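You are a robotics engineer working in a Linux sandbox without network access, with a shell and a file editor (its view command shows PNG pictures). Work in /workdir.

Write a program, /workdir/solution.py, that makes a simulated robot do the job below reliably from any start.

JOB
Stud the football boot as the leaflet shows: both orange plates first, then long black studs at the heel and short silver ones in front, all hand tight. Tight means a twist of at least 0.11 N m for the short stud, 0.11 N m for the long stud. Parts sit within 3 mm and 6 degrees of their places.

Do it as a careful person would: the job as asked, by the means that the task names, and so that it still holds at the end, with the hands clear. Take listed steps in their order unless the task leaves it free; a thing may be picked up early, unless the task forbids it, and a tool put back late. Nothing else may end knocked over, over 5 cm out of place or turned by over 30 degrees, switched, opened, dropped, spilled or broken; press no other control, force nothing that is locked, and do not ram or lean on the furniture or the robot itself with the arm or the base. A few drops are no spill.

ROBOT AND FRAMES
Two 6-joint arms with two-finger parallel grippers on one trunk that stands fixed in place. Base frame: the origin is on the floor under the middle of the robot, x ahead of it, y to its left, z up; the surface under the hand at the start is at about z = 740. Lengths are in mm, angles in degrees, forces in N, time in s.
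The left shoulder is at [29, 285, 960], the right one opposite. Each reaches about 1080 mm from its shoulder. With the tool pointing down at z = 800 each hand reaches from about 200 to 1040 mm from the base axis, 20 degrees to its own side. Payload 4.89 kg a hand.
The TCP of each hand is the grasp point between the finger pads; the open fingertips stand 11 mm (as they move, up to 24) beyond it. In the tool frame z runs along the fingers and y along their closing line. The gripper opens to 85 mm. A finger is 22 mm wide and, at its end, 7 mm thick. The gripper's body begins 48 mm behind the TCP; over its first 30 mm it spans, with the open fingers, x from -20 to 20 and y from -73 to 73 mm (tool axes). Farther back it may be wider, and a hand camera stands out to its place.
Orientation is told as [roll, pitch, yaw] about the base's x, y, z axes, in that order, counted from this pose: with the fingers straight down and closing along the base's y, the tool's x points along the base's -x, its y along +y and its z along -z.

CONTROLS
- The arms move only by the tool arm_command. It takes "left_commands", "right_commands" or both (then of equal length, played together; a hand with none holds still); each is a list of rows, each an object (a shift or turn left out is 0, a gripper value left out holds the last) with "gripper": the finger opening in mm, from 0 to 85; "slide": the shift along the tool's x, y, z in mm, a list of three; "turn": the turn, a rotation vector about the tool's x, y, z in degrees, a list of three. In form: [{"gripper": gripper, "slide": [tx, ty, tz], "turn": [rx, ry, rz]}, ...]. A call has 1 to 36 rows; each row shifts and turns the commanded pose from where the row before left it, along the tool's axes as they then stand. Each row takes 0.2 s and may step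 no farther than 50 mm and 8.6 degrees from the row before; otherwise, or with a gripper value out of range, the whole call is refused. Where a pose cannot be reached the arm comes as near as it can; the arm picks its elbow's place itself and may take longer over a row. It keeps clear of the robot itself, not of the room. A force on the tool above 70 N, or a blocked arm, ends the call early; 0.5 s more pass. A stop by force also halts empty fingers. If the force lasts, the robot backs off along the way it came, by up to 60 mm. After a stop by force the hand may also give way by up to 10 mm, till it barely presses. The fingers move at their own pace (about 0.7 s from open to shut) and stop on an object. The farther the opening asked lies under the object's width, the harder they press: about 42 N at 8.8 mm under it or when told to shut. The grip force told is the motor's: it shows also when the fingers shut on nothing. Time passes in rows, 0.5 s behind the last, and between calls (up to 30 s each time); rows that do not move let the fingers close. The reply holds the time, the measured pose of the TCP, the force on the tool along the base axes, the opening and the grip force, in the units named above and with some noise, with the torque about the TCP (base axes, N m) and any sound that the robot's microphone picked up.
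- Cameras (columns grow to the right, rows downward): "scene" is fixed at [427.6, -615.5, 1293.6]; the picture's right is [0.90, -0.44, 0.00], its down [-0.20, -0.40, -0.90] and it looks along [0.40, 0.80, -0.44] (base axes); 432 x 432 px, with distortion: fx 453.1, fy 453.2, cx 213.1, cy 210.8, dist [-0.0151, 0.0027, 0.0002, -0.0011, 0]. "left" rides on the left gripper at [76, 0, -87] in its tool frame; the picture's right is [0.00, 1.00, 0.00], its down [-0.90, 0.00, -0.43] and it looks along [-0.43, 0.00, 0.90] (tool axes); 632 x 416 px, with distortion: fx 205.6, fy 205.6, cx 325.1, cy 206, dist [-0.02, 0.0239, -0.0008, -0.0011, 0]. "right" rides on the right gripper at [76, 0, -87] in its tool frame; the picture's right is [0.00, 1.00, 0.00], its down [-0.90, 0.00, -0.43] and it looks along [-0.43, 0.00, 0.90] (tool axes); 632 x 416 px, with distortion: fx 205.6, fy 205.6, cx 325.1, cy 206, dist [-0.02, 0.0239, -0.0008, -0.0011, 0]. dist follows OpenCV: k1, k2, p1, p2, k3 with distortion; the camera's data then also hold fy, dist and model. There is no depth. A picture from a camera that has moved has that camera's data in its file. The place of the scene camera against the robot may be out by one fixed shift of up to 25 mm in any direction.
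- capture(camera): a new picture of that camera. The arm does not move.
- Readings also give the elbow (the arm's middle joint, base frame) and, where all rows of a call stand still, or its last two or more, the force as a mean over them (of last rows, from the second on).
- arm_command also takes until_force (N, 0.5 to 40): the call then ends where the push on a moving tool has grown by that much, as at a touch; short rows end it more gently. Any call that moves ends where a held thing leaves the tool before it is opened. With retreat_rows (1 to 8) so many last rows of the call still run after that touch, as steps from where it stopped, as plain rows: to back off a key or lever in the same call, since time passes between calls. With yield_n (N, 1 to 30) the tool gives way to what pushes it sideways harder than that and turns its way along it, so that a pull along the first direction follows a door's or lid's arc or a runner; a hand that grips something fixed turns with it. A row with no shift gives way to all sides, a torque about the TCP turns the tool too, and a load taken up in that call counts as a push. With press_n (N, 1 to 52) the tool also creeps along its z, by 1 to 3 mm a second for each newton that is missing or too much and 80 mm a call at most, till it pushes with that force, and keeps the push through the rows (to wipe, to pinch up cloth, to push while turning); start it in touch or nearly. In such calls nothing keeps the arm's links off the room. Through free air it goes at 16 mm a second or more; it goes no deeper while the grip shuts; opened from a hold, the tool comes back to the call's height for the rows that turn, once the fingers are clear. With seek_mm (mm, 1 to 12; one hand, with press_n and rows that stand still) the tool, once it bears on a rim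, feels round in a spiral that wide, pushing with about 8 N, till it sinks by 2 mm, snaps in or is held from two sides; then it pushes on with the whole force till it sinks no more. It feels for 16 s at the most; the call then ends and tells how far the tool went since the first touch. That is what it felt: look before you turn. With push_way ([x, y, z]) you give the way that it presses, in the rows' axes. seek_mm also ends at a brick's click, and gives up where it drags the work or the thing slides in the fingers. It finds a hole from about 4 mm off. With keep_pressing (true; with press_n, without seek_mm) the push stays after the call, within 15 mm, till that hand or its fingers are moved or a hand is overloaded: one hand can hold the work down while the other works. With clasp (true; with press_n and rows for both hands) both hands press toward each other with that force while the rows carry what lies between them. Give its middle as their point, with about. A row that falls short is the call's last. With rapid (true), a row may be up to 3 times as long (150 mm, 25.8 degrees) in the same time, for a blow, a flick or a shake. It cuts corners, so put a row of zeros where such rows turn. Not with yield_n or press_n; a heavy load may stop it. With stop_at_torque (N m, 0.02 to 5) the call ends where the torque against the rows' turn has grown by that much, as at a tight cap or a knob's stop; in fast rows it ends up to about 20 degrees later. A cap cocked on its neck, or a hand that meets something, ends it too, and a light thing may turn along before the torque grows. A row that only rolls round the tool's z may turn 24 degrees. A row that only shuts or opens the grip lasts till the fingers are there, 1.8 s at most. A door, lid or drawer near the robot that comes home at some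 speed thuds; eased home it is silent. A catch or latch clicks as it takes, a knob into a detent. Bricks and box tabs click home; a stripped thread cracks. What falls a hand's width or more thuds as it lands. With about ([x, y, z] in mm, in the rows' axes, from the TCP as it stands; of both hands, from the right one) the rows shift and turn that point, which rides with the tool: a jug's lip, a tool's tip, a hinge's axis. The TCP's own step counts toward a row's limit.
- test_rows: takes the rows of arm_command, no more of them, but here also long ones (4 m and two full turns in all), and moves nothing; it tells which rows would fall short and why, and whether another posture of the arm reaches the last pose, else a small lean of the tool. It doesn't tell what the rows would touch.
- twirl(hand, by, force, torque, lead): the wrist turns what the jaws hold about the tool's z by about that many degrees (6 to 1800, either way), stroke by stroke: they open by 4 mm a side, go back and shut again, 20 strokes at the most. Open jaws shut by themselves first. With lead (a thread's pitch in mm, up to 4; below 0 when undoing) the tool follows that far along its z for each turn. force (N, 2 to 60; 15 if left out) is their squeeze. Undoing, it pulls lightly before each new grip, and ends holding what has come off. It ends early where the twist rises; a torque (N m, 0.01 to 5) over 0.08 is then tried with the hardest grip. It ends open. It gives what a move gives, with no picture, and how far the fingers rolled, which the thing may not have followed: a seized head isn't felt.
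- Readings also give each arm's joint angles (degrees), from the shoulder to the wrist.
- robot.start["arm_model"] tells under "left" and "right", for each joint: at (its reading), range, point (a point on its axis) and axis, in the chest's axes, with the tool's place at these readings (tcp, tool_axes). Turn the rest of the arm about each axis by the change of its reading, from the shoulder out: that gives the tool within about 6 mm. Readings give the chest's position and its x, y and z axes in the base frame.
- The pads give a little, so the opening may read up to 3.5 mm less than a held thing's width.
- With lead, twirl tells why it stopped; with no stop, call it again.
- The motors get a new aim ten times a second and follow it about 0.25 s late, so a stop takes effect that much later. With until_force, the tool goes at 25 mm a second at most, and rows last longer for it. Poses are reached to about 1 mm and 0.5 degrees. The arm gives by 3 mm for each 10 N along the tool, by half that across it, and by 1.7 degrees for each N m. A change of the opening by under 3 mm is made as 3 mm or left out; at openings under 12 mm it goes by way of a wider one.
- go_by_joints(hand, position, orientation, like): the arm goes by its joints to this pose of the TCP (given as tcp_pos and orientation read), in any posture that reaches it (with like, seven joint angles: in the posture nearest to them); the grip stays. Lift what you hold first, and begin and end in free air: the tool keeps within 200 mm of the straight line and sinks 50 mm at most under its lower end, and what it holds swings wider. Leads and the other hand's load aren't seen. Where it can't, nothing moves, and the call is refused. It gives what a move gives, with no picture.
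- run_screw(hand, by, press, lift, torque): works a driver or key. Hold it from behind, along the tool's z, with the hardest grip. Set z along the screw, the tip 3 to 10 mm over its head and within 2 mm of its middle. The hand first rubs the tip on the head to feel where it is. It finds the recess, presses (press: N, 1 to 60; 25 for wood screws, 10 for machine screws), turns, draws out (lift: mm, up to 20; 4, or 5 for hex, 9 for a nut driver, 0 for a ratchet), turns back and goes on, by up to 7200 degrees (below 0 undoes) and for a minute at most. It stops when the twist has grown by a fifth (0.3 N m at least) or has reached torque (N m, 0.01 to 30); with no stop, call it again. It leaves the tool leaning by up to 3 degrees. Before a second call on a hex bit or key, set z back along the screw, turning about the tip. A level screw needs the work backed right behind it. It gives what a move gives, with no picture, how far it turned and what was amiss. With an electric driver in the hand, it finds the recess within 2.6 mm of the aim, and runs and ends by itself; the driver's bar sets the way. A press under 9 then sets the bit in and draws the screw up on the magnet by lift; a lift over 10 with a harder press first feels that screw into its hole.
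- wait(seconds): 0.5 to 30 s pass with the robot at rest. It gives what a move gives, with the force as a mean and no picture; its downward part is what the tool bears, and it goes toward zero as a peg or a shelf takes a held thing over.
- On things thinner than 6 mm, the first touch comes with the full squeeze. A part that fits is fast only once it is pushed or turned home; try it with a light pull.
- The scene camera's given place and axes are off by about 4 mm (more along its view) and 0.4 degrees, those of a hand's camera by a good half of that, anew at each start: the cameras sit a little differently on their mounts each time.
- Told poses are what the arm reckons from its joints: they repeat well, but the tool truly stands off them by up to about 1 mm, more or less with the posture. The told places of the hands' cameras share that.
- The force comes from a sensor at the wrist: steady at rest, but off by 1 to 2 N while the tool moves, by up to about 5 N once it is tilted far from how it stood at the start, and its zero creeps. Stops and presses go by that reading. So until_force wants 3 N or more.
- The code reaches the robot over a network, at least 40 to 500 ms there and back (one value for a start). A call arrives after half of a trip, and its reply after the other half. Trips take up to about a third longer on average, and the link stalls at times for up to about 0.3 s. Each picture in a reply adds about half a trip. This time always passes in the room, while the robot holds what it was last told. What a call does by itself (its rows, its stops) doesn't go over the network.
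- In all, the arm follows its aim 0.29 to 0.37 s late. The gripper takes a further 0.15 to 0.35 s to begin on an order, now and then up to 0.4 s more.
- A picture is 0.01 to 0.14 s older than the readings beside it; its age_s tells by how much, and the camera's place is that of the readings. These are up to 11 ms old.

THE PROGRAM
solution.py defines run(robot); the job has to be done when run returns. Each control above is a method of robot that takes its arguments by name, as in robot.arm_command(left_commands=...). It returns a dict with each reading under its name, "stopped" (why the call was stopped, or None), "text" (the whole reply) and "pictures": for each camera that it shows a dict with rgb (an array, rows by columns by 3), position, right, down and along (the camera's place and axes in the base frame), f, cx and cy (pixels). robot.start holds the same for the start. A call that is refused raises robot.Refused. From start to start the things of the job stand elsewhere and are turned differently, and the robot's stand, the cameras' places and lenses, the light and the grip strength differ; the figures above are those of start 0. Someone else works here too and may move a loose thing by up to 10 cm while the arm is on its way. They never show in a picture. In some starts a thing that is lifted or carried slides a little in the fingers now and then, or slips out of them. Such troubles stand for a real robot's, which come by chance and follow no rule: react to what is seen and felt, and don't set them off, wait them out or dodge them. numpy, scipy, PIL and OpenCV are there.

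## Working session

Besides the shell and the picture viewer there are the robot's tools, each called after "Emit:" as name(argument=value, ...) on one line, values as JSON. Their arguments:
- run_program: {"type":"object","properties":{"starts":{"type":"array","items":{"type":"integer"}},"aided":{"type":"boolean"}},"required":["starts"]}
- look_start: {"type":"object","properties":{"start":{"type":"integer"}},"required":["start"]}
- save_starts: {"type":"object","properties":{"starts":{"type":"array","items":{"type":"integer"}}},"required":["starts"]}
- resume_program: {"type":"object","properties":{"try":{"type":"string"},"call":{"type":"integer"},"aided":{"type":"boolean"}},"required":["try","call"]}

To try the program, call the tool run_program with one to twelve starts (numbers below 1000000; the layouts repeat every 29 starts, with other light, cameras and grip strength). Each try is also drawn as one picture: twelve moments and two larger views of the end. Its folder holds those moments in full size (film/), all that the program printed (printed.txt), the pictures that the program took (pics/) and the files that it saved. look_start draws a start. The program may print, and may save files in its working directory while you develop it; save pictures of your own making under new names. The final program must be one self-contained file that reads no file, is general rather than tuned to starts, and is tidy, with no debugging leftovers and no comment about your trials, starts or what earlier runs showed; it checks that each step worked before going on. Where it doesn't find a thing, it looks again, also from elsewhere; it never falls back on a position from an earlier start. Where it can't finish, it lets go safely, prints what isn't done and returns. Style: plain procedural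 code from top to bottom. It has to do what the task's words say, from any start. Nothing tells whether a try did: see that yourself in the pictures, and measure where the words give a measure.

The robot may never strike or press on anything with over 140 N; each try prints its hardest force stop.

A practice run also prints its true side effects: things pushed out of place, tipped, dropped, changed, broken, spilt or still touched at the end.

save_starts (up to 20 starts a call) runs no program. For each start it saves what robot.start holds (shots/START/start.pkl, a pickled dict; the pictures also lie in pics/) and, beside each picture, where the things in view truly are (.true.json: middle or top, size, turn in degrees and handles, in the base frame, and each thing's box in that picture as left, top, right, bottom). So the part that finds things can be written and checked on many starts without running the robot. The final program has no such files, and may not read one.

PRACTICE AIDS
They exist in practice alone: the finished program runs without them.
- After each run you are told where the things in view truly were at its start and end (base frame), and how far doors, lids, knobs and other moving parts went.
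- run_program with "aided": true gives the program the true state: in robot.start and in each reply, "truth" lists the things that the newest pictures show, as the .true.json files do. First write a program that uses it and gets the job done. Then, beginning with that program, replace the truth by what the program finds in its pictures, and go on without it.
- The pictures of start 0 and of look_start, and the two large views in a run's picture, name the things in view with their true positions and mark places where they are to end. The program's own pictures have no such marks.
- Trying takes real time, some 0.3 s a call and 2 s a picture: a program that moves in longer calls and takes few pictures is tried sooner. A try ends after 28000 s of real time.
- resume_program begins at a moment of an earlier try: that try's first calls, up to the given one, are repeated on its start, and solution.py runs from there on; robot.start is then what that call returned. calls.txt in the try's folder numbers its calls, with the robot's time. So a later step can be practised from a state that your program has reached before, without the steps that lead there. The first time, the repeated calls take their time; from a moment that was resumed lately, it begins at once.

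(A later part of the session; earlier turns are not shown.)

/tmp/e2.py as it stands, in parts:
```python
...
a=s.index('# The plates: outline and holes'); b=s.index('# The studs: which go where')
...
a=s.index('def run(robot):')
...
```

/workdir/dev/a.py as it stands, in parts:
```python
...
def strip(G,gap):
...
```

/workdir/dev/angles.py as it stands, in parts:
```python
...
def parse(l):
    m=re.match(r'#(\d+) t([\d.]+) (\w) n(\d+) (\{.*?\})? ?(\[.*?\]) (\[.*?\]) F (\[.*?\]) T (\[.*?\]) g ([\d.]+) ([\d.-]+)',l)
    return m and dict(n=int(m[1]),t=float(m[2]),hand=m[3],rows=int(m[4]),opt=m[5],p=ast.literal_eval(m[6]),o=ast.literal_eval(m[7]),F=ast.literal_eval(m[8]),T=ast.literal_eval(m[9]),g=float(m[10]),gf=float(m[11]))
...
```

```bash
cd /workdir && cat src/60_handling.py src/65_plates.py
```

```text
# ---------------------------------------------------------------- taking and putting down
# A hold tells which hand has which part: the part's origin in the tool frame, the hand's
# lean less the part's, and whether the part points the opposite way to the hand.

def hold_of(hand, name, pose, part):
    reverse = abs(wrap(part[3] - pose[3])) > 90
    return {"hand": hand, "name": name, "reverse": reverse,
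            "offset": ((part[:3] - pose[:3]) @ axes_of(pose)) * [1, 0, 1],
            "angle": wrap(pose[4] - (flipped(part) if reverse else part)[4])}


def held_pose(hold):
    """Where the held part is now."""
    pose = measured_pose(hold["hand"])
    part = shifted(pose, measured_axes(hold["hand"]) @ hold["offset"]) - [0, 0, 0, 0, hold["angle"]]
    return flipped(part) if hold["reverse"] else part


def carrying(hold, part):
    """The hand's pose at which the held part has this pose."""
    part = flipped(part) if hold["reverse"] else part
    yaw = wrap(part[3], ahead_at(hold["hand"], part))
    return holding(part[:3], yaw, wrap(part[4] + hold["angle"]), hold["offset"])


def pad_offset(name, across, *placings):
    """Where a point of a part lies in the tool frame when the pads reach as far over it as they may.
    Each placing is the hand's lean and the point's height above the lowest that a finger may come."""
    beyond = [(11 * abs(np.sin(lean)) - across * np.sin(lean) - height) / np.cos(lean)
              for lean, height in ((np.radians(lean), height) for lean, height in placings)]
    return np.array([across, 0, fingertip(WIDTH[name]) + max(-5.0, *beyond)])


def grips(hand, name):
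    return abs(reading(hand, "finger_gap") - WIDTH[name]) < 5.5


def refit(view, name, part, partly_hidden):
    """A resting part's pose, measured afresh near where it should be, or None if it is not there."""
    if name in PLATES:
        pose, quality = locate_plate(view, name, part, 3.5)
        log("   refit", name, r1(pose - part, 2), r1(quality, 2))
        return pose if quality > 0.11 else None
    score, pose = fit_stud([view], name, stud_middle(name, part), part[4:], 4.5, 0, part[3:4])[0]
    log("   refit", name, r1(pose - part), r1(score), partly_hidden)
    if score > 20:
        return pose
    return part if partly_hidden and score > 8 else None


def take(hold, part, squeezed, way, cloud):
    """Come along the way, see that the part is still there, and grip it.
    The part's second pose is the one that the closing fingers will turn it to."""
    hand, name = hold["hand"], hold["name"]
    STATE["failed"][hand].append(carrying(hold, squeezed))
    travel(hand, way, OPENING[name])
    view = look(hand)
    seen = refit(view, name, part, not in_sight(view["position"], part[:3], cloud))
    if seen is None or distance(seen, part) > 7:
        raise Trouble("it is no longer where it was seen")
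    seen = squeezed + seen - part
    pose = carrying(hold, np.append(seen[:4], squeezed[4]))
    forward = axes_of(pose)[:, 2]
    move(hand, shifted(pose, -16 * forward), step=10)
    if feel(hand, 16 * forward):
        if np.linalg.norm(aim(hand) - pose) > 7:
            raise Trouble("the fingers met something on their way to it")
        move(hand, shifted(aim(hand), (fingertip(OPENING[name]) - fingertip(WIDTH[name]) - 0.5) * forward))
    play(hand, [0.0])
    if not grips(hand, name):
        raise Trouble("the fingers missed it")
    STATE["failed"][hand].pop()
    STATE["hold"] = hold_of(hand, name, measured_pose(hand), seen)


def lift(hand):
    move(hand, shifted(aim(hand), 10 * UP), step=5)


def let_go(hand, opening):
    play(hand, [opening])
    STATE["hold"] = None
    take_measured_as_aim(hand)


def free_places():
    """Places on the bare table that both hands reach, the handiest first."""
    view = STATE["overview"]
    bare, points = from_above(view, (sum(tints(view)) < 0.2) * past_boot(view), TABLE, 3.0)
    bare[:, 0] = 0
    room = 3.0 * cv2.distanceTransform((bare > 0.5).astype(np.uint8), cv2.DIST_L2, 5)
    places = [point for point in points[::8, ::8][room[::8, ::8] > 62]
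              if all(distance(point, stud) > 62 for stud in STATE["studs"])
              and all(reachable(hand, np.append(point + 30 * UP, [ahead_at(hand, point), 0]), 15) for hand in HANDS)]
    return sorted(places, key=lambda place: distance(place, on_boot(OPEN_TABLE)[0]))[:25]


def staging_tilt(angle):
    """The most upright tilt at which a stud held at this angle can be put down, and the hand's lean for it."""
    for rest in (STANDING, LEANING, LYING, HEAD_DOWN):
        tilt = -rest if angle > 0 else rest
        lean = np.clip(wrap(tilt + angle), -40, 32)
        if abs(wrap(tilt + angle) - lean) <= {STANDING: 0, LEANING: 8, LYING: 30, HEAD_DOWN: 90}[rest]:
            return rest, lean


def way_to_rest(hold):
    """How to put a held part down: the hand's lean, the height of the part's origin, and the hand's turns
    from its arm's heading, the best first. An upside-down plate is stood on its rear edge to tip over along
    the table if the hand can turn that far, and otherwise laid so that a hand can come in low from the side."""
    name, angle, turns = hold["name"], hold["angle"], (0, 30, -30, 90, -90, 160, -160)
    if name == "forefoot upside down":
        turns = (90, -90, 60, -60, 120, -120)
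        if angle < -35 and not hold["reverse"]:
            return angle + TIPPING_TURN, SIDE_GRIP + 44, turns + (30, -30)
        return angle, RIB_HEIGHT, turns
    if name in PLATES:
        return angle, 0.0, turns
    rest, lean = staging_tilt(angle)
    return lean, rest_height(name, rest), turns if lean >= angle else turns[::-1]


def set_down():
    """Put the held part on a free place of the table, from where either hand can take it."""
    hold = STATE["hold"]
    hand, opening = hold["hand"], OPENING[hold["name"]]
    lean, height, turns = way_to_rest(hold)
    for place in free_places():
        cloud = surroundings([STATE["overview"]], place)
        for turn in turns:
            pose = holding(place + (height + 8) * UP, ahead_at(hand, place) + turn, lean, hold["offset"])
            way = is_clear(hand, pose, opening, cloud) and way_in(hand, shifted(pose, 10 * UP), opening, cloud)
            if way:
                travel(hand, [within_reach(hand, shifted(way[0], height * UP)), *way, shifted(pose, 10 * UP)])
                feel(hand, -26 * UP)
                let_go(hand, opening)
                STATE["last_seen"] = place
                rise(hand)
                return
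    raise Trouble("there is no free place to put it down")


def draw_out(rim, tops, cloud):
    """Set the shut fingertips on a part that no hand can grip, and draw it some way toward the open table.
    The part is given by points of its rim, and by the points of its top that may be pressed."""
    obstacles = KDTree(cloud[(cloud[:, 2] > rim[:, 2].min()) & (cloud[:, 2] < BOARD + 70), :2])

    def cost(shift):
        passed = np.vstack([rim + share * shift for share in (0.3, 0.6, 1.0)])
        return 200 * (obstacles.query(passed[:, :2])[0] < 7).mean() + distance(tops[0] + shift, on_boot(OPEN_TABLE)[0])

    for shift, lean, top, hand, turn in itertools.product(sorted(circle(45, 16), key=cost)[:4], DRAWING_LEANS, tops,
                                                          HANDS, sorted(range(-160, 161, 20), key=abs)):
        pose = holding(top - shift / 9, ahead_at(hand, top) + turn, lean, np.array([11 * np.sign(lean), 0, fingertip(0)]))
        lane = between(pose, shifted(pose, shift), 15, 8)
        way = all(is_clear(hand, passed, 0, cloud) for passed in lane) and way_in(hand, shifted(pose, 6 * UP), 0, cloud)
        if way:
            log("   draw", hand, r1(pose), r1(shift))
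            STATE["failed"][hand].append(pose)
            travel(hand, way + [shifted(pose, 6 * UP)], 0)
            if feel(hand, -18 * UP):
                feel(hand, -3 * UP, 20.0)
                feel(hand, shift - UP, 20.0)
            STATE["last_seen"] = top + shift
            return
    raise Trouble("neither hand can get at it")


def lower_and_release():
    """Put down what is held: on a free place, or else right below. If it is gone, note where."""
    hand, name = STATE["hold"]["hand"], STATE["hold"]["name"]
    for put_down in (set_down, lambda: feel(hand, (TABLE - aim(hand)[2]) * UP)):
        play(hand, [0.0])
        if STATE["hold"] and reading(hand, "finger_gap") > 3:
            try:
                put_down()
                break
            except Trouble:
                take_measured_as_aim(hand)
    if STATE["hold"]:
        STATE["last_seen"] = aim(hand)[:3]
        let_go(hand, OPENING[name])


def withdraw():
    """After trouble: free the fingers and lift both hands clear."""
    if STATE["hold"]:
        lower_and_release()
    for hand in HANDS:
        if reading(hand, "grasp_force") > 5:
            let_go(hand, min(85.0, reading(hand, "finger_gap") + 7))
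        if aim(hand)[2] < TRAVEL - 2:
            rise(hand)


# ---------------------------------------------------------------- fitting the plates

def plate_seats(hand, name):
    """The poses in which a plate sits on the boot."""
    boot = STATE["boots"][hand]
    middle = placed(at_height([PLATES[name]["place"]], SOLE), boot)[0]
    return [np.append(middle, [boot[3] + yaw, 0]) for yaw in PLATES[name]["yaws"]]


def way_to_seat(hold, cloud):
    """The seat that the held plate can be brought to, and the hand's way there; or None."""
    for seat in sorted(plate_seats(hold["hand"], hold["name"]),
                       key=lambda seat: abs(carrying(hold, seat)[3] - aim(hold["hand"])[3])):
        way = way_in(hold["hand"], shifted(carrying(hold, seat), 2 * UP), OPENING[hold["name"]], cloud)
        if way:
            return seat, way
    return None


def plate_holds(name, plate, leans, cloud):
    """The holds on a resting plate that a hand can get to: the cost, the hold, the plate's pose and the way there."""
    for hand, yaw, lean in itertools.product(HANDS, (plate[3], plate[3] + 180), leans):
        offset = pad_offset(name, 4.0 * np.sign(lean), (lean, -PLATES[name]["ledge"] - 0.8))
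        pose = holding(plate[:3], wrap(yaw, ahead_at(hand, plate)), lean, offset)
        way = way_in(hand, shifted(pose, 1.5 * UP), OPENING[name], cloud)
        if way:
            cost = abs(lean - leans[0]) + 0.02 * abs(posture(hand, pose)["roll"]) + 3 * (hand != STATE["overview"]["hand"])
            yield cost, hold_of(hand, name, pose, plate), plate, way


def take_plate(choices):
    """Take and lift a plate by the cheapest of these holds."""
    _, hold, plate, way = min(choices, key=lambda choice: choice[0])
    log("   plan", hold, r1(plate))
    take(hold, plate, plate, way, fixed_cloud())
    lift(hold["hand"])


def holds_for_seat(name, plate):
    """The holds on an upright plate. Those that are crosswise, or that do not reach the boot, cost more."""
    cloud = fixed_cloud()
    return [(cost + extra + (0 if way_to_seat(hold, cloud) else 100), hold, part, way)
            for grip, turn, extra in ((name, 0, 0), (name + " crosswise", 90, 20))
            for cost, hold, part, way in plate_holds(grip, plate + [0, 0, 0, turn, 0], PLATE_LEANS, cloud)]


def round_plate(views, plate):
    """Points on everything near a resting plate but itself."""
    cloud = surroundings(views, plate)
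    return np.vstack([fixed_cloud(), cloud[distance(cloud.T, plate) > 68]])


def holds_for_turning_over(plate):
    """The holds on the sides of the upside-down forefoot plate: coming in low over its front edge, or else from above."""
    name, overview = "forefoot upside down", STATE["overview"]
    views = close_views(overview["hand"], plate[:3], fixed_cloud()) + [overview]
    part, quality = fit_plate(views, name, shifted(plate, SIDE_GRIP * heading(plate[3])), [1.5, 1.5, 2, 2, 4, 4])
    log("   upside down", r1(part), r1(quality, 2))
    part, cloud = part * [1, 1, 1, 1, 0], round_plate(views, plate)
    plate[:4] = shifted(part, -SIDE_GRIP * heading(part[3]))[:4]
    low = [choice for choice in plate_holds(name, part, (-52, -44), cloud) if not choice[1]["reverse"]]
    return low or list(plate_holds(name, part, PLATE_LEANS, fixed_cloud()))


def is_seated(view, name):
    for seat in plate_seats(view["hand"], name):
        pose, quality = fit_plate([view], name, seat, [1.5, 1.5, 1.5, 2, 0])
        log("   seated?", r1(pose - seat, 2), r1(quality, 2))
        if quality > 0.12 and distance(pose, seat) < 2.6 and abs(pose[2] - SOLE) < 3 and abs(pose[3] - seat[3]) < 4:
            return True
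    return False


def measure_held_plate():
    """Measure how the plate sits in the fingers now."""
    hand, name = STATE["hold"]["hand"], STATE["hold"]["name"]
    pose, quality = fit_plate([look(hand)], name, held_pose(STATE["hold"]), [1.5, 1.5, 1.5, 2, 2])
    log("   held", name, r1(pose - held_pose(STATE["hold"]), 2), r1(quality, 2))
    if quality < 0.11 or not grips(hand, name):
        raise Trouble("it no longer sits properly in the fingers")
    hold = hold_of(hand, name, measured_pose(hand), pose)
    if np.linalg.norm(hold["offset"] - STATE["hold"]["offset"]) > 1.5 or abs(hold["angle"] - STATE["hold"]["angle"]) > 2:
        STATE["hold"] = hold


def seat_plate():
    """Lower the held plate over its bosses till it rests on the sole; False if the hand can't get there."""
    hand, name = STATE["hold"]["hand"], STATE["hold"]["name"]
    plan = way_to_seat(STATE["hold"], fixed_cloud())
    if not plan:
        return False
    seat, way = plan
    travel(hand, way)
    for nudge in NUDGES:
        measure_held_plate()
        pose = carrying(STATE["hold"], shifted(seat, np.append(1.4 * nudge, 9)))
        arrive(hand, pose)
        touched = feel(hand, -13 * UP)
        if touched and SOLE + 1.5 < held_pose(STATE["hold"])[2] < SOLE + 3.5:
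            feel(hand, -6 * UP, 8.0)
        log("   touch", touched, r1(held_pose(STATE["hold"]) - seat, 2))
        if touched and held_pose(STATE["hold"])[2] < SOLE + 2.4:
            let_go(hand, OPENING[name])
            return True
        move(hand, pose, step=5)
    raise Trouble("it does not go down over its bosses")


def fit_plate_to_boot(name):
    """One round of work on a plate; True once a picture shows it seated."""
    plate = find_plate(name)
    if is_seated(STATE["overview"], name):
        return True
    upright_plate = name != "forefoot" or shows_rib(STATE["overview"], plate)
    choices = holds_for_seat(name, plate) if upright_plate else holds_for_turning_over(plate)
    if not choices:
        rim = at_height(PLATES[name]["outline"], 0)
        draw_out(placed(rim, plate), placed(0.55 * rim + PLATE_THICKNESS * UP, plate), round_plate([STATE["overview"]], plate))
        return False
    take_plate(choices)
    hand = STATE["hold"]["hand"]
    if not (upright_plate and seat_plate()):
        set_down()
        return False
    seat = STATE["last_seen"] = plate_seats(hand, name)[0]
    above = np.append(seat[:2], [950, aim(hand)[3], 0])
    if not is_seated(look_from(hand, shifted(above, 30 * heading(above[3]))), name):
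        raise Trouble("the picture does not show it seated")
    return True
```

```bash
cd /workdir && cat src/70_studs.py src/90_run.py; echo ------; cat dev/log.py dev/main.py
```

```text
# ---------------------------------------------------------------- fitting the studs

def socket_of(hand, number):
    return placed(at_height(SOCKETS[[number]], MOUTH), STATE["boots"][hand])[0]


def turning_arc(hand, point, lean, offset, cloud):
    """The longest run of poses, in the sense that tightens, in which the hand can circle a point that
    has this offset in the tool frame. At its two ends there is also room to open the fingers."""
    yaws = ahead_at(hand, point) + np.linspace(164, -164, 43)
    poses = [holding(point, yaw, lean, offset) for yaw in yaws]
    runs = itertools.groupby(poses, lambda pose: is_clear(hand, pose, WIDTH["short"], cloud))
    arc = max([list(run) for clear, run in runs if clear], key=len, default=[])
    for end in (0, -1):
        while arc and clearance(hand, arc[end], STROKE_OPENING + 3, cloud) < 6.5:
            arc.pop(end)
    return arc


def span(arc):
    return arc[0][3] - arc[-1][3] if arc else 0.0


def middle_of(arc, count):
    return arc[max(0, (len(arc) - count) // 2):][:count]


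def starting_arc(hold, number, cloud):
    """The arc through which the held stud can be turned on its socket."""
    if abs(hold["angle"]) > 27:
        return []
    point = socket_of(hold["hand"], number) + (THREAD_LENGTH - 0.5) * UP
    return turning_arc(hold["hand"], point, hold["angle"], hold["offset"], cloud)


def stud_holds(hand, kind, stud, ground):
    """Ways to hold a resting stud, for its socket or only for putting it down elsewhere. Each has its
    cost, whether it is meant for the socket, the hand, its pose, and the stud's pose once it is squeezed."""
    axis = upright(*stud[3:])
    point, ahead = stud[:3] + 2 * axis, ahead_at(hand, stud)
    yaws = list(ahead + np.arange(-165, 166, 15.0))
    if stud[4] % 180:
        yaws += [wrap(stud[3], ahead), wrap(stud[3] + 180, ahead)]
    for yaw, lean in itertools.product(yaws, range(-56, 41, 8)):
        tilt = np.degrees(np.arctan2(-axis @ heading(yaw), axis[2]))
        askew, angle = np.degrees(np.arcsin(abs(axis @ heading(yaw + 90)))), wrap(lean - tilt)
        part = np.append(point - 2 * upright(yaw, tilt), [yaw, tilt])
        rest, put_lean = staging_tilt(angle)
        cost = (0.6 * abs(angle) + 0.4 * abs(lean) + 3 * max(0, abs(lean) - 32) + 2 * askew
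                + 0.02 * abs(yaw - ahead) + 3 * (hand != STATE["overview"]["hand"]))
        uses = [(False, 75 + rest, [])] if askew < 50 else []
        if askew < 50 and rest <= LEANING:
            uses.append((False, 60 + rest, [(put_lean, 8.0 if rest else 4.8)]))
        if askew < 20 and abs(angle) <= 25:
            uses.append((True, 0, [(angle, 3.0)]))
        for (direct, extra, put), across in itertools.product(uses, (0, 3.5, -3.5, 7, -7)):
            offset = pad_offset(kind, across, (lean, point[2] - ground - 1.7), *put)
            beyond = offset[2] - fingertip(WIDTH[kind])
            if beyond < (4 if abs(angle) < 35 else -2):
                yield (cost + extra + 3 * max(beyond, -4) + abs(across), direct, hand,
                       holding(point, yaw, lean, offset), part)


def plan_stud(kind, number, stud, ground, cloud):
    """The best hold on a stud, the stud's pose in line with it, and the way there; or None."""
    choices = [choice for hand in HANDS for choice in stud_holds(hand, kind, stud, ground)]
    boot_cloud, spans = fixed_cloud(), {}
    for cost, direct, hand, pose, part in sorted(choices, key=lambda choice: choice[0]):
        hold = hold_of(hand, kind, pose, part)
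        key = (hand, round(hold["angle"] / 2), *hold["offset"].round())
        if spans.get(key, 360) < 90 and direct:
            continue
        way = way_in(hand, pose, OPENING[kind], cloud)
        if way and direct:
            spans[key] = span(starting_arc(hold, number, boot_cloud))
        if way and (not direct or spans[key] >= 90):
            log("   plan", r1(cost), direct, hand, r1(pose), r1(part), r1(hold["offset"]), r1(spans.get(key, 0)))
            return hold, part, way
    return None


def has_caught(hand):
    """Whether the held stud stays down when the hand pulls lightly."""
    pose, height = aim(hand), reading(hand, "tcp_pos")[2]
    play(hand, [shifted(pose, lift * UP) for lift in (2.0, 4.0, 4.0, 4.0)])
    log("   pull", r1(reading(hand, "ft_force")), r1(reading(hand, "tcp_pos")[2] - height, 2))
    return reading(hand, "tcp_pos")[2] - height < 1.5


def start_thread(number):
    """Set the held stud on its socket and turn it till the thread catches; False if the hand can't."""
    hand, kind = STATE["hold"]["hand"], STATE["hold"]["name"]
    arc = middle_of(starting_arc(STATE["hold"], number, fixed_cloud()), 13)
    if span(arc) < 55:
        return False
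    travel(hand, [shifted(arc[0], HOVER * UP)])
    for height, nudge in zip((24, 11, 11, 11, 11), NUDGES):
        above = np.append(1.8 * nudge, height)
        arrive(hand, shifted(arc[0], above))
        if not feel(hand, -(height + 7) * UP) or not grips(hand, kind) or aim(hand)[2] > arc[0][2] + 6:
            raise Trouble("it does not meet its socket")
        shift = aim(hand)[:3] - arc[0][:3] - 1.2 * UP
        log("   touch", r1(shift, 2))
        stopped = play(hand, [shifted(pose, shift) for pose in arc])
        STATE["turned"][number] = arc[0][3] - aim(hand)[3]
        if has_caught(hand) or not grips(hand, kind):
            log("   caught", STATE["turned"][number])
            let_go(hand, STROKE_OPENING + 3)
            return True
        move(hand, shifted(aim(hand), 8 * UP))
        del STATE["turned"][number]
        if stopped:
            raise Trouble(stopped)
        move(hand, *[shifted(pose, 11 * UP) for pose in arc[::-1]])
    raise Trouble("its thread does not catch")


def working_arc(number, height, offset_at, wanted):
    """The hand and the arc for turning about a point above a socket: as upright as can be had, and as long
    as wanted. The point's offset in the tool frame is given as a function of the hand's lean."""
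    cloud, choices = fixed_cloud(), []
    for lean in (0, 6, 12, 18, 24, 30):
        for hand in HANDS:
            arc = turning_arc(hand, socket_of(hand, number) + height * UP, lean, offset_at(lean), cloud)
            choices.append((min(span(arc), 2 * wanted) - 2 * lean + 20 * (aim(hand)[2] < TRAVEL), hand, arc))
        _, hand, arc = max(choices, key=lambda choice: choice[0] - 999 * (span(choice[2]) < 50))
        if span(arc) >= wanted:
            break
    if span(arc) < 50:
        raise Trouble("neither hand can turn it there")
    return hand, arc


def run_in(number, kind):
    """Turn a started stud in by its flange, stroke by stroke, till it is snug or its thread should be used up."""
    hand, arc = working_arc(number, 6, lambda lean: np.array([min(lean, 6), 0, fingertip(WIDTH[kind]) - 1.2 - lean / 20]), 150)
    travel(hand, [shifted(arc[0], 24 * UP)], STROKE_OPENING + 3)
    bumps = 0
    while bumps < 4 and len(arc) > 3:
        arrive(hand, shifted(arc[0], 10 * UP))
        if feel(hand, -10 * UP, 5.0):
            move(hand, shifted(arc[0], 10 * UP))
            arc, bumps = arc[2:], bumps + 1
            continue
        play(hand, [0.0])
        if not grips(hand, kind):
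            let_go(hand, STROKE_OPENING)
            break
        left = THREAD_TURN - STATE["turned"][number]
        stroke = [pose for pose in arc if arc[0][3] - pose[3] < left + 30]
        stroke = stroke[1:] if arc[0][4] else between(stroke[0], stroke[-1], 1, 23.5)
        last = left < span(arc) + 100
        stopped = play(hand, stroke, stop_at_torque=(SNUG if last else STIFF) + arc[0][4] / 200) or not grips(hand, kind)
        let_go(hand, STROKE_OPENING)
        STATE["turned"][number] += arc[0][3] - aim(hand)[3]
        log("   turned", r1(STATE["turned"][number]), bool(stopped))
        if STATE["turned"][number] > THREAD_TURN - (100 if stopped else 0) or stopped and not last:
            break
        back = [shifted(pose, 10 * UP) for pose in [arc[0], *stroke][::-1] if pose[3] > aim(hand)[3] - 4]
        if play(hand, along([aim(hand), shifted(aim(hand), 10 * UP), back[0]], 10) + back[1:]):
            raise Trouble("the hand was held up on its way back")


def twist_on(hand, point):
    """The torque in N m that the hand feels about an upright line through this point."""
    lever = (reading(hand, "tcp_pos") - point) / 1000
    return (reading(hand, "ft_torque") + np.cross(lever, reading(hand, "ft_force")))[2]


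def press_home(number, kind):
    """Press the shut fingertips on a stud's top and turn it, which twists harder than a pinch can.
    Gives how far the stud stood above its seat, and the twist that it bore over the last steps."""
    hand, arc = working_arc(number, STUD_LENGTH[kind], lambda lean: np.array([9.0 * (lean > 0), 0, fingertip(0)]), 60)
    socket = socket_of(hand, number)
    arc = middle_of(arc, 8)
    travel(hand, [shifted(arc[0], 18 * UP)], 0)
    arrive(hand, shifted(arc[0], 10 * UP))
    idle = twist_on(hand, socket)
    touched = feel(hand, -14 * UP)
    proud = aim(hand)[2] - arc[0][2]
    if not touched or proud > THREAD_LENGTH + 1.5:
        del STATE["turned"][number]
        raise Trouble("it is not in its socket")
    steps, twists = along([shifted(pose, proud * UP) for pose in arc], 1, 2.7), []
    press = {"press_n": FINGERTIP_PRESS, "keep_pressing": True, "push_way": (-UP @ axes_of(arc[0])).round(4).tolist()}
    for rows in [[aim(hand)] * 4, steps[:-12]] + [steps[first:][:2] for first in range(-12, 0, 2)]:
        if play(hand, rows, **press):
            twists = [idle]
            break
        twists.append(twist_on(hand, socket))
    play(hand, along([aim(hand), shifted(aim(hand), 32 * UP)], 8))
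    take_measured_as_aim(hand)
    log("   twists", r1(twists, 2), r1(idle, 3), r1(twist_on(hand, socket), 3), "proud", r1(proud, 2), "lean", arc[0][4])
    return proud, np.median(twists[-5:]) - (idle + twist_on(hand, socket)) / 2


def tighten(number, kind):
    """Turn a started stud in till it is down on its plate and bears the full twist."""
    for _ in range(6):
        run_in(number, kind)
        proud, twist = press_home(number, kind)
        log("   twist", r1(twist, 3), r1(STATE["turned"][number]))
        if proud < 1.6 and twist >= TIGHT:
            print("The %s stud in socket %d bears %.2f N m." % (kind, number + 1, twist))
            return True
        STATE["turned"][number] = THREAD_TURN - max(50 if twist > SNUG else 300, 360 * (proud - 1) / THREAD_PITCH)
    raise Trouble("it does not come tight")


def fit_stud_to_boot(number, kind):
    """One round of work on a stud; True once it is tight in its socket."""
    if number not in STATE["turned"]:
        stud, ground, cloud = find_stud(kind)
        if stud[4] == STANDING and np.linalg.norm(stud[:3] - socket_of("left", number)) < 6:
            STATE["turned"][number] = 0.0
            return False
        plan = plan_stud(kind, number, stud, ground, cloud)
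        if not plan:
            middle = stud_middle(kind, stud)
            STATE["no_stud"].append(middle)
            draw_out(middle + circle(9, 8), middle + [9 * UP], cloud)
            STATE["no_stud"].pop()
            return False
        hold, part, way = plan
        take(hold, stud, part, way, cloud)
        lift(hold["hand"])
        if not start_thread(number):
            set_down()
            return False
    return tighten(number, kind)


# ---------------------------------------------------------------- the job

def begin(robot):
    STATE.clear()
    STATE.update(robot=robot, reply=robot.start, aim={}, aim_axes={}, mount={}, boots={}, hold=None,
                 way_out={hand: [] for hand in HANDS}, done=[], turned={}, studs=[], no_stud=[],
                 wall_normals=np.zeros((0, 3)), wall_distances=np.zeros(0),
                 arms={hand: arm_sizes(robot.start, hand) for hand in HANDS})
    for hand in HANDS:
        take_measured_as_aim(hand)
        calibrate_camera(hand, robot.start["pictures"][hand])


def persist(what, step, *arguments):
    """Repeat a step till it tells that it is done, backing off after each trouble."""
    STATE["failed"] = {hand: [] for hand in HANDS}
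    for _ in range(15):
        try:
            if step(*arguments):
                return True
        except Trouble as trouble:
            print("%s: %s." % (what, trouble))
            log("TROUBLE", what, trouble)
            try:
                withdraw()
            except Trouble as trouble:
                print("Backing off: %s." % trouble)
                log("TROUBLE backing off", trouble)
    return False


def do_steps():
    """Fit the plates, and once both are on, the studs."""
    studs_side, plates_side = on_boot(at_height(LOOKOUTS[:2], TABLE))
    for name in PLATE_ORDER:
        STATE["last_seen"] = plates_side
        if not persist("The %s plate" % name, fit_plate_to_boot, name):
            return
        STATE["done"].append(name)
    for number, kind in STUD_ORDER:
        STATE["last_seen"] = studs_side
        if persist("The %s stud for socket %d" % (kind, number + 1), fit_stud_to_boot, number, kind):
            STATE["done"].append(number)


def run(robot):
    begin(robot)
    if persist("The boot", find_boot):
        do_steps()
    for hand in HANDS:
        persist("The %s hand" % hand, lambda: park(hand) or True)
    missing = ["the %s plate" % name for name in PLATE_ORDER if name not in STATE["done"]]
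    missing += ["the %s stud in socket %d" % (kind, number + 1) for number, kind in STUD_ORDER if number not in STATE["done"]]
    print("Not done: %s." % ", ".join(missing) if missing else "Both plates are on and all six studs are tight.")
------


# ---- dev logging
import pickle, time
np.set_printoptions(precision=1, suppress=True, linewidth=200)
LOG = open("log.txt", "w")
def log(*a):
    print(*a, file=LOG); LOG.flush()
def r1(v, n=1): return np.round(np.array(v, float), n).tolist()
LIMIT = 2600
class Enough(Exception): pass
class Logged:
    def __init__(self, robot):
        self.robot, self.start, self.Refused, self.n = robot, robot.start, robot.Refused, 0
    def capture(self, camera):
        r = self.robot.capture(camera=camera); self.n += 1
        self.truth = r.get("truth", [])
        rec = {"picture": r["pictures"][camera], "hand": camera, "truth": self.truth,
               "reply": {k: v for k, v in STATE["reply"].items() if k not in ("pictures", "text", "truth")},
               "now": {k: v for k, v in r.items() if k not in ("pictures", "text", "truth")},
               "state": {k: v for k, v in STATE.items() if k not in ("robot", "reply")}}
        pickle.dump(rec, open("v_%03d.pkl" % self.n, "wb"))
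        cv2.imwrite("v_%03d.png" % self.n, rec["picture"]["rgb"][..., ::-1])
        log("#%d capture" % self.n, camera)
        hold = STATE.get("hold")
        if hold and self.truth:
            p = held_pose(hold)
            for t in self.truth:
                if hold["name"].split()[0] in t["name"] and np.linalg.norm(np.array(t["centre"]) - p[:3]) < 30:
                    up = {"short": 5.5, "long": 8, "heel": 2.5, "forefoot": 8}[hold["name"].split()[0]]
                    log("   truth-held", r1(t["centre"] - p[:3] - up * upright(*p[3:])), t.get("yaw"), t.get("tilt"), "expected lean", r1(p[4]))
        return r
    def __getattr__(self, name):
        def call(**kw):
            if STATE["reply"]["t"] > LIMIT: raise Enough()
            r = getattr(self.robot, name)(**kw); self.n += 1
            for h in HANDS:
                if h + "_commands" in kw or kw.get("hand") == h:
                    log("#%d t%.1f %s n%d" % (self.n, r["t"], h[0], len(kw.get(h + "_commands", []))),
                        {k: v for k, v in kw.items() if "commands" not in k} or "", r1(r[h + "_tcp_pos"]), r1(r[h + "_orientation"]),
                        "F", r1(r[h + "_ft_force"]), "T", r1(r[h + "_ft_torque"], 3), "g", r[h + "_finger_gap"], r[h + "_grasp_force"],
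                        ("STOP " + r["stopped"][:150]) if r["stopped"] else "")
            for l in r["text"].split("\n"):
                if any(w in l.lower() for w in ("sound", "heard", "click", "thud", "crack", "seek", "sank", "short")): log("    >>", l[:260])
            return r
        return call


_run = run
def run(robot):
    try:
        _run(Logged(robot))
    except Enough:
        print("dev time limit")
    log("END")
```

```bash
cd /workdir && cp -r src /tmp/src_b25 && cat dev/ed.py && cat > mkf.sh <<'EOF'
#!/bin/bash
# final build: the sources without log lines
cd /workdir
python3 - <<'PY'
import glob, re, ast
parts = []
for f in sorted(glob.glob("src/*.py")):
    text = "".join(l for l in open(f) if not re.match(r"\s*log\(", l))
    parts.append(text.strip("\n"))
text = "\n\n\n".join(parts) + "\n"
ast.parse(text)
open("solution.py", "w").write(text)
print(len(text.split("\n")), "lines")
for n, l in enumerate(text.split("\n"), 1):
    if len(l) > 120: print("long", n, len(l), l.strip()[:70])
    if re.search(r"\br1\(|\blog\(\"", l): print("dev", n, l)
PY
python3 dev/unused.py solution.py
EOF
chmod +x mkf.sh
cat > dev/unused.py <<'EOF'
import ast, sys, builtins
tree = ast.parse(open(sys.argv[1]).read())
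loads = [n.id for n in ast.walk(tree) if isinstance(n, ast.Name) and isinstance(n.ctx, ast.Load)]
top = set()
for n in tree.body:
    if isinstance(n, (ast.FunctionDef, ast.ClassDef)): top.add(n.name)
    elif isinstance(n, ast.Assign):
        top |= {m.id for t in n.targets for m in ast.walk(t) if isinstance(m, ast.Name)}
    elif isinstance(n, (ast.Import, ast.ImportFrom)):
        top |= {(a.asname or a.name) for a in n.names}
print("unused top:", sorted(t for t in top if t not in loads and t != "run"))
for f in tree.body:
    if not isinstance(f, ast.FunctionDef): continue
    st = {n.id for n in ast.walk(f) if isinstance(n, ast.Name) and isinstance(n.ctx, ast.Store)}
    st |= {a.arg for n in ast.walk(f) if isinstance(n, ast.arguments) for a in n.args + n.kwonlyargs + [x for x in (n.vararg, n.kwarg) if x]}
    st |= {n.name for n in ast.walk(f) if isinstance(n, ast.FunctionDef) and n is not f}
    st |= {n.name for n in ast.walk(f) if isinstance(n, ast.ExceptHandler) and n.name}
    ld = {n.id for n in ast.walk(f) if isinstance(n, ast.Name) and isinstance(n.ctx, ast.Load)}
    if st - ld - {"_"}: print("unused in", f.name, st - ld - {"_"})
    if ld - st - top - set(dir(builtins)): print("undefined in", f.name, ld - st - top - set(dir(builtins)))
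    if st & top: print("shadows in", f.name, st & top)
EOF
./mkf.sh
```

```text
def sub(f,a,b):
    f='/workdir/src/'+f; s=open(f).read(); assert s.count(a)==1,(f,s.count(a),a); open(f,'w').write(s.replace(a,b))
def fn(f,name,new):
    import re
    f='/workdir/src/'+f; s=open(f).read(); i=s.index('def %s('%name); m=re.search(r'\n\n\n(?=\S)',s[i:]); j=i+m.start() if m else len(s.rstrip())
    if new.strip(): s=s[:i]+new.strip('\n')+s[j:]
    else: s=s[:i]+s[j:].lstrip('\n')
    open(f,'w').write(s.rstrip()+'\n')
H,M,V,PS,SS,SE,HA,PL,ST,R='10_head.py 20_motion.py 30_vision.py 35_plates_seen.py 40_studs_seen.py 50_search.py 60_handling.py 65_plates.py 70_studs.py 90_run.py'.split()
1601 lines
long 48 129 FOREFOOT = np.array([[-45, -31.8], [-36.3, -40.5], [32.5, -38.8], [45,
long 287 121 rows.append({"slide": ((step[:3] - poses[-1][:3]) @ axes).round(4).tol
long 414 121 to_wrist = min(np.linalg.norm(cloud - joints[:, None], axis=2).min(), 
long 775 123 rises = np.array([np.linalg.norm(right * c + down * s, axis=2) for c, 
long 845 125 if before_leaflet and all(distance(middle, place) > 11 + 4 * on_sole f
long 1157 122 pose = holding(top - shift / 9, ahead_at(hand, top) + turn, lean, np.a
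long 1224 123 cost = abs(lean - leans[0]) + 0.02 * abs(posture(hand, pose)["roll"]) 
long 1250 122 """The holds on the sides of the upside-down forefoot plate: coming in
long 1275 121 if np.linalg.norm(hold["offset"] - STATE["hold"]["offset"]) > 1.5 or a
long 1310 127 draw_out(placed(rim, plate), placed(0.55 * rim + PLATE_THICKNESS * UP,
long 1455 127 hand, arc = working_arc(number, 6, lambda lean: np.array([min(lean, 6)
long 1472 121 stopped = play(hand, stroke, stop_at_torque=(SNUG if last else STIFF) 
long 1599 126 missing += ["the %s stud in socket %d" % (kind, number + 1) for number
unused top: []
shadows in posture {'span'}
shadows in fixed_cloud {'rise'}
shadows in edge_maps {'rise'}
shadows in lattice {'rise', 'upright'}
shadows in fit_stud {'rise'}
unused in holds_for_turning_over {'quality'}
shadows in turning_arc {'run'}
unused in plan_stud {'cost'}
shadows in has_caught {'lift'}
```

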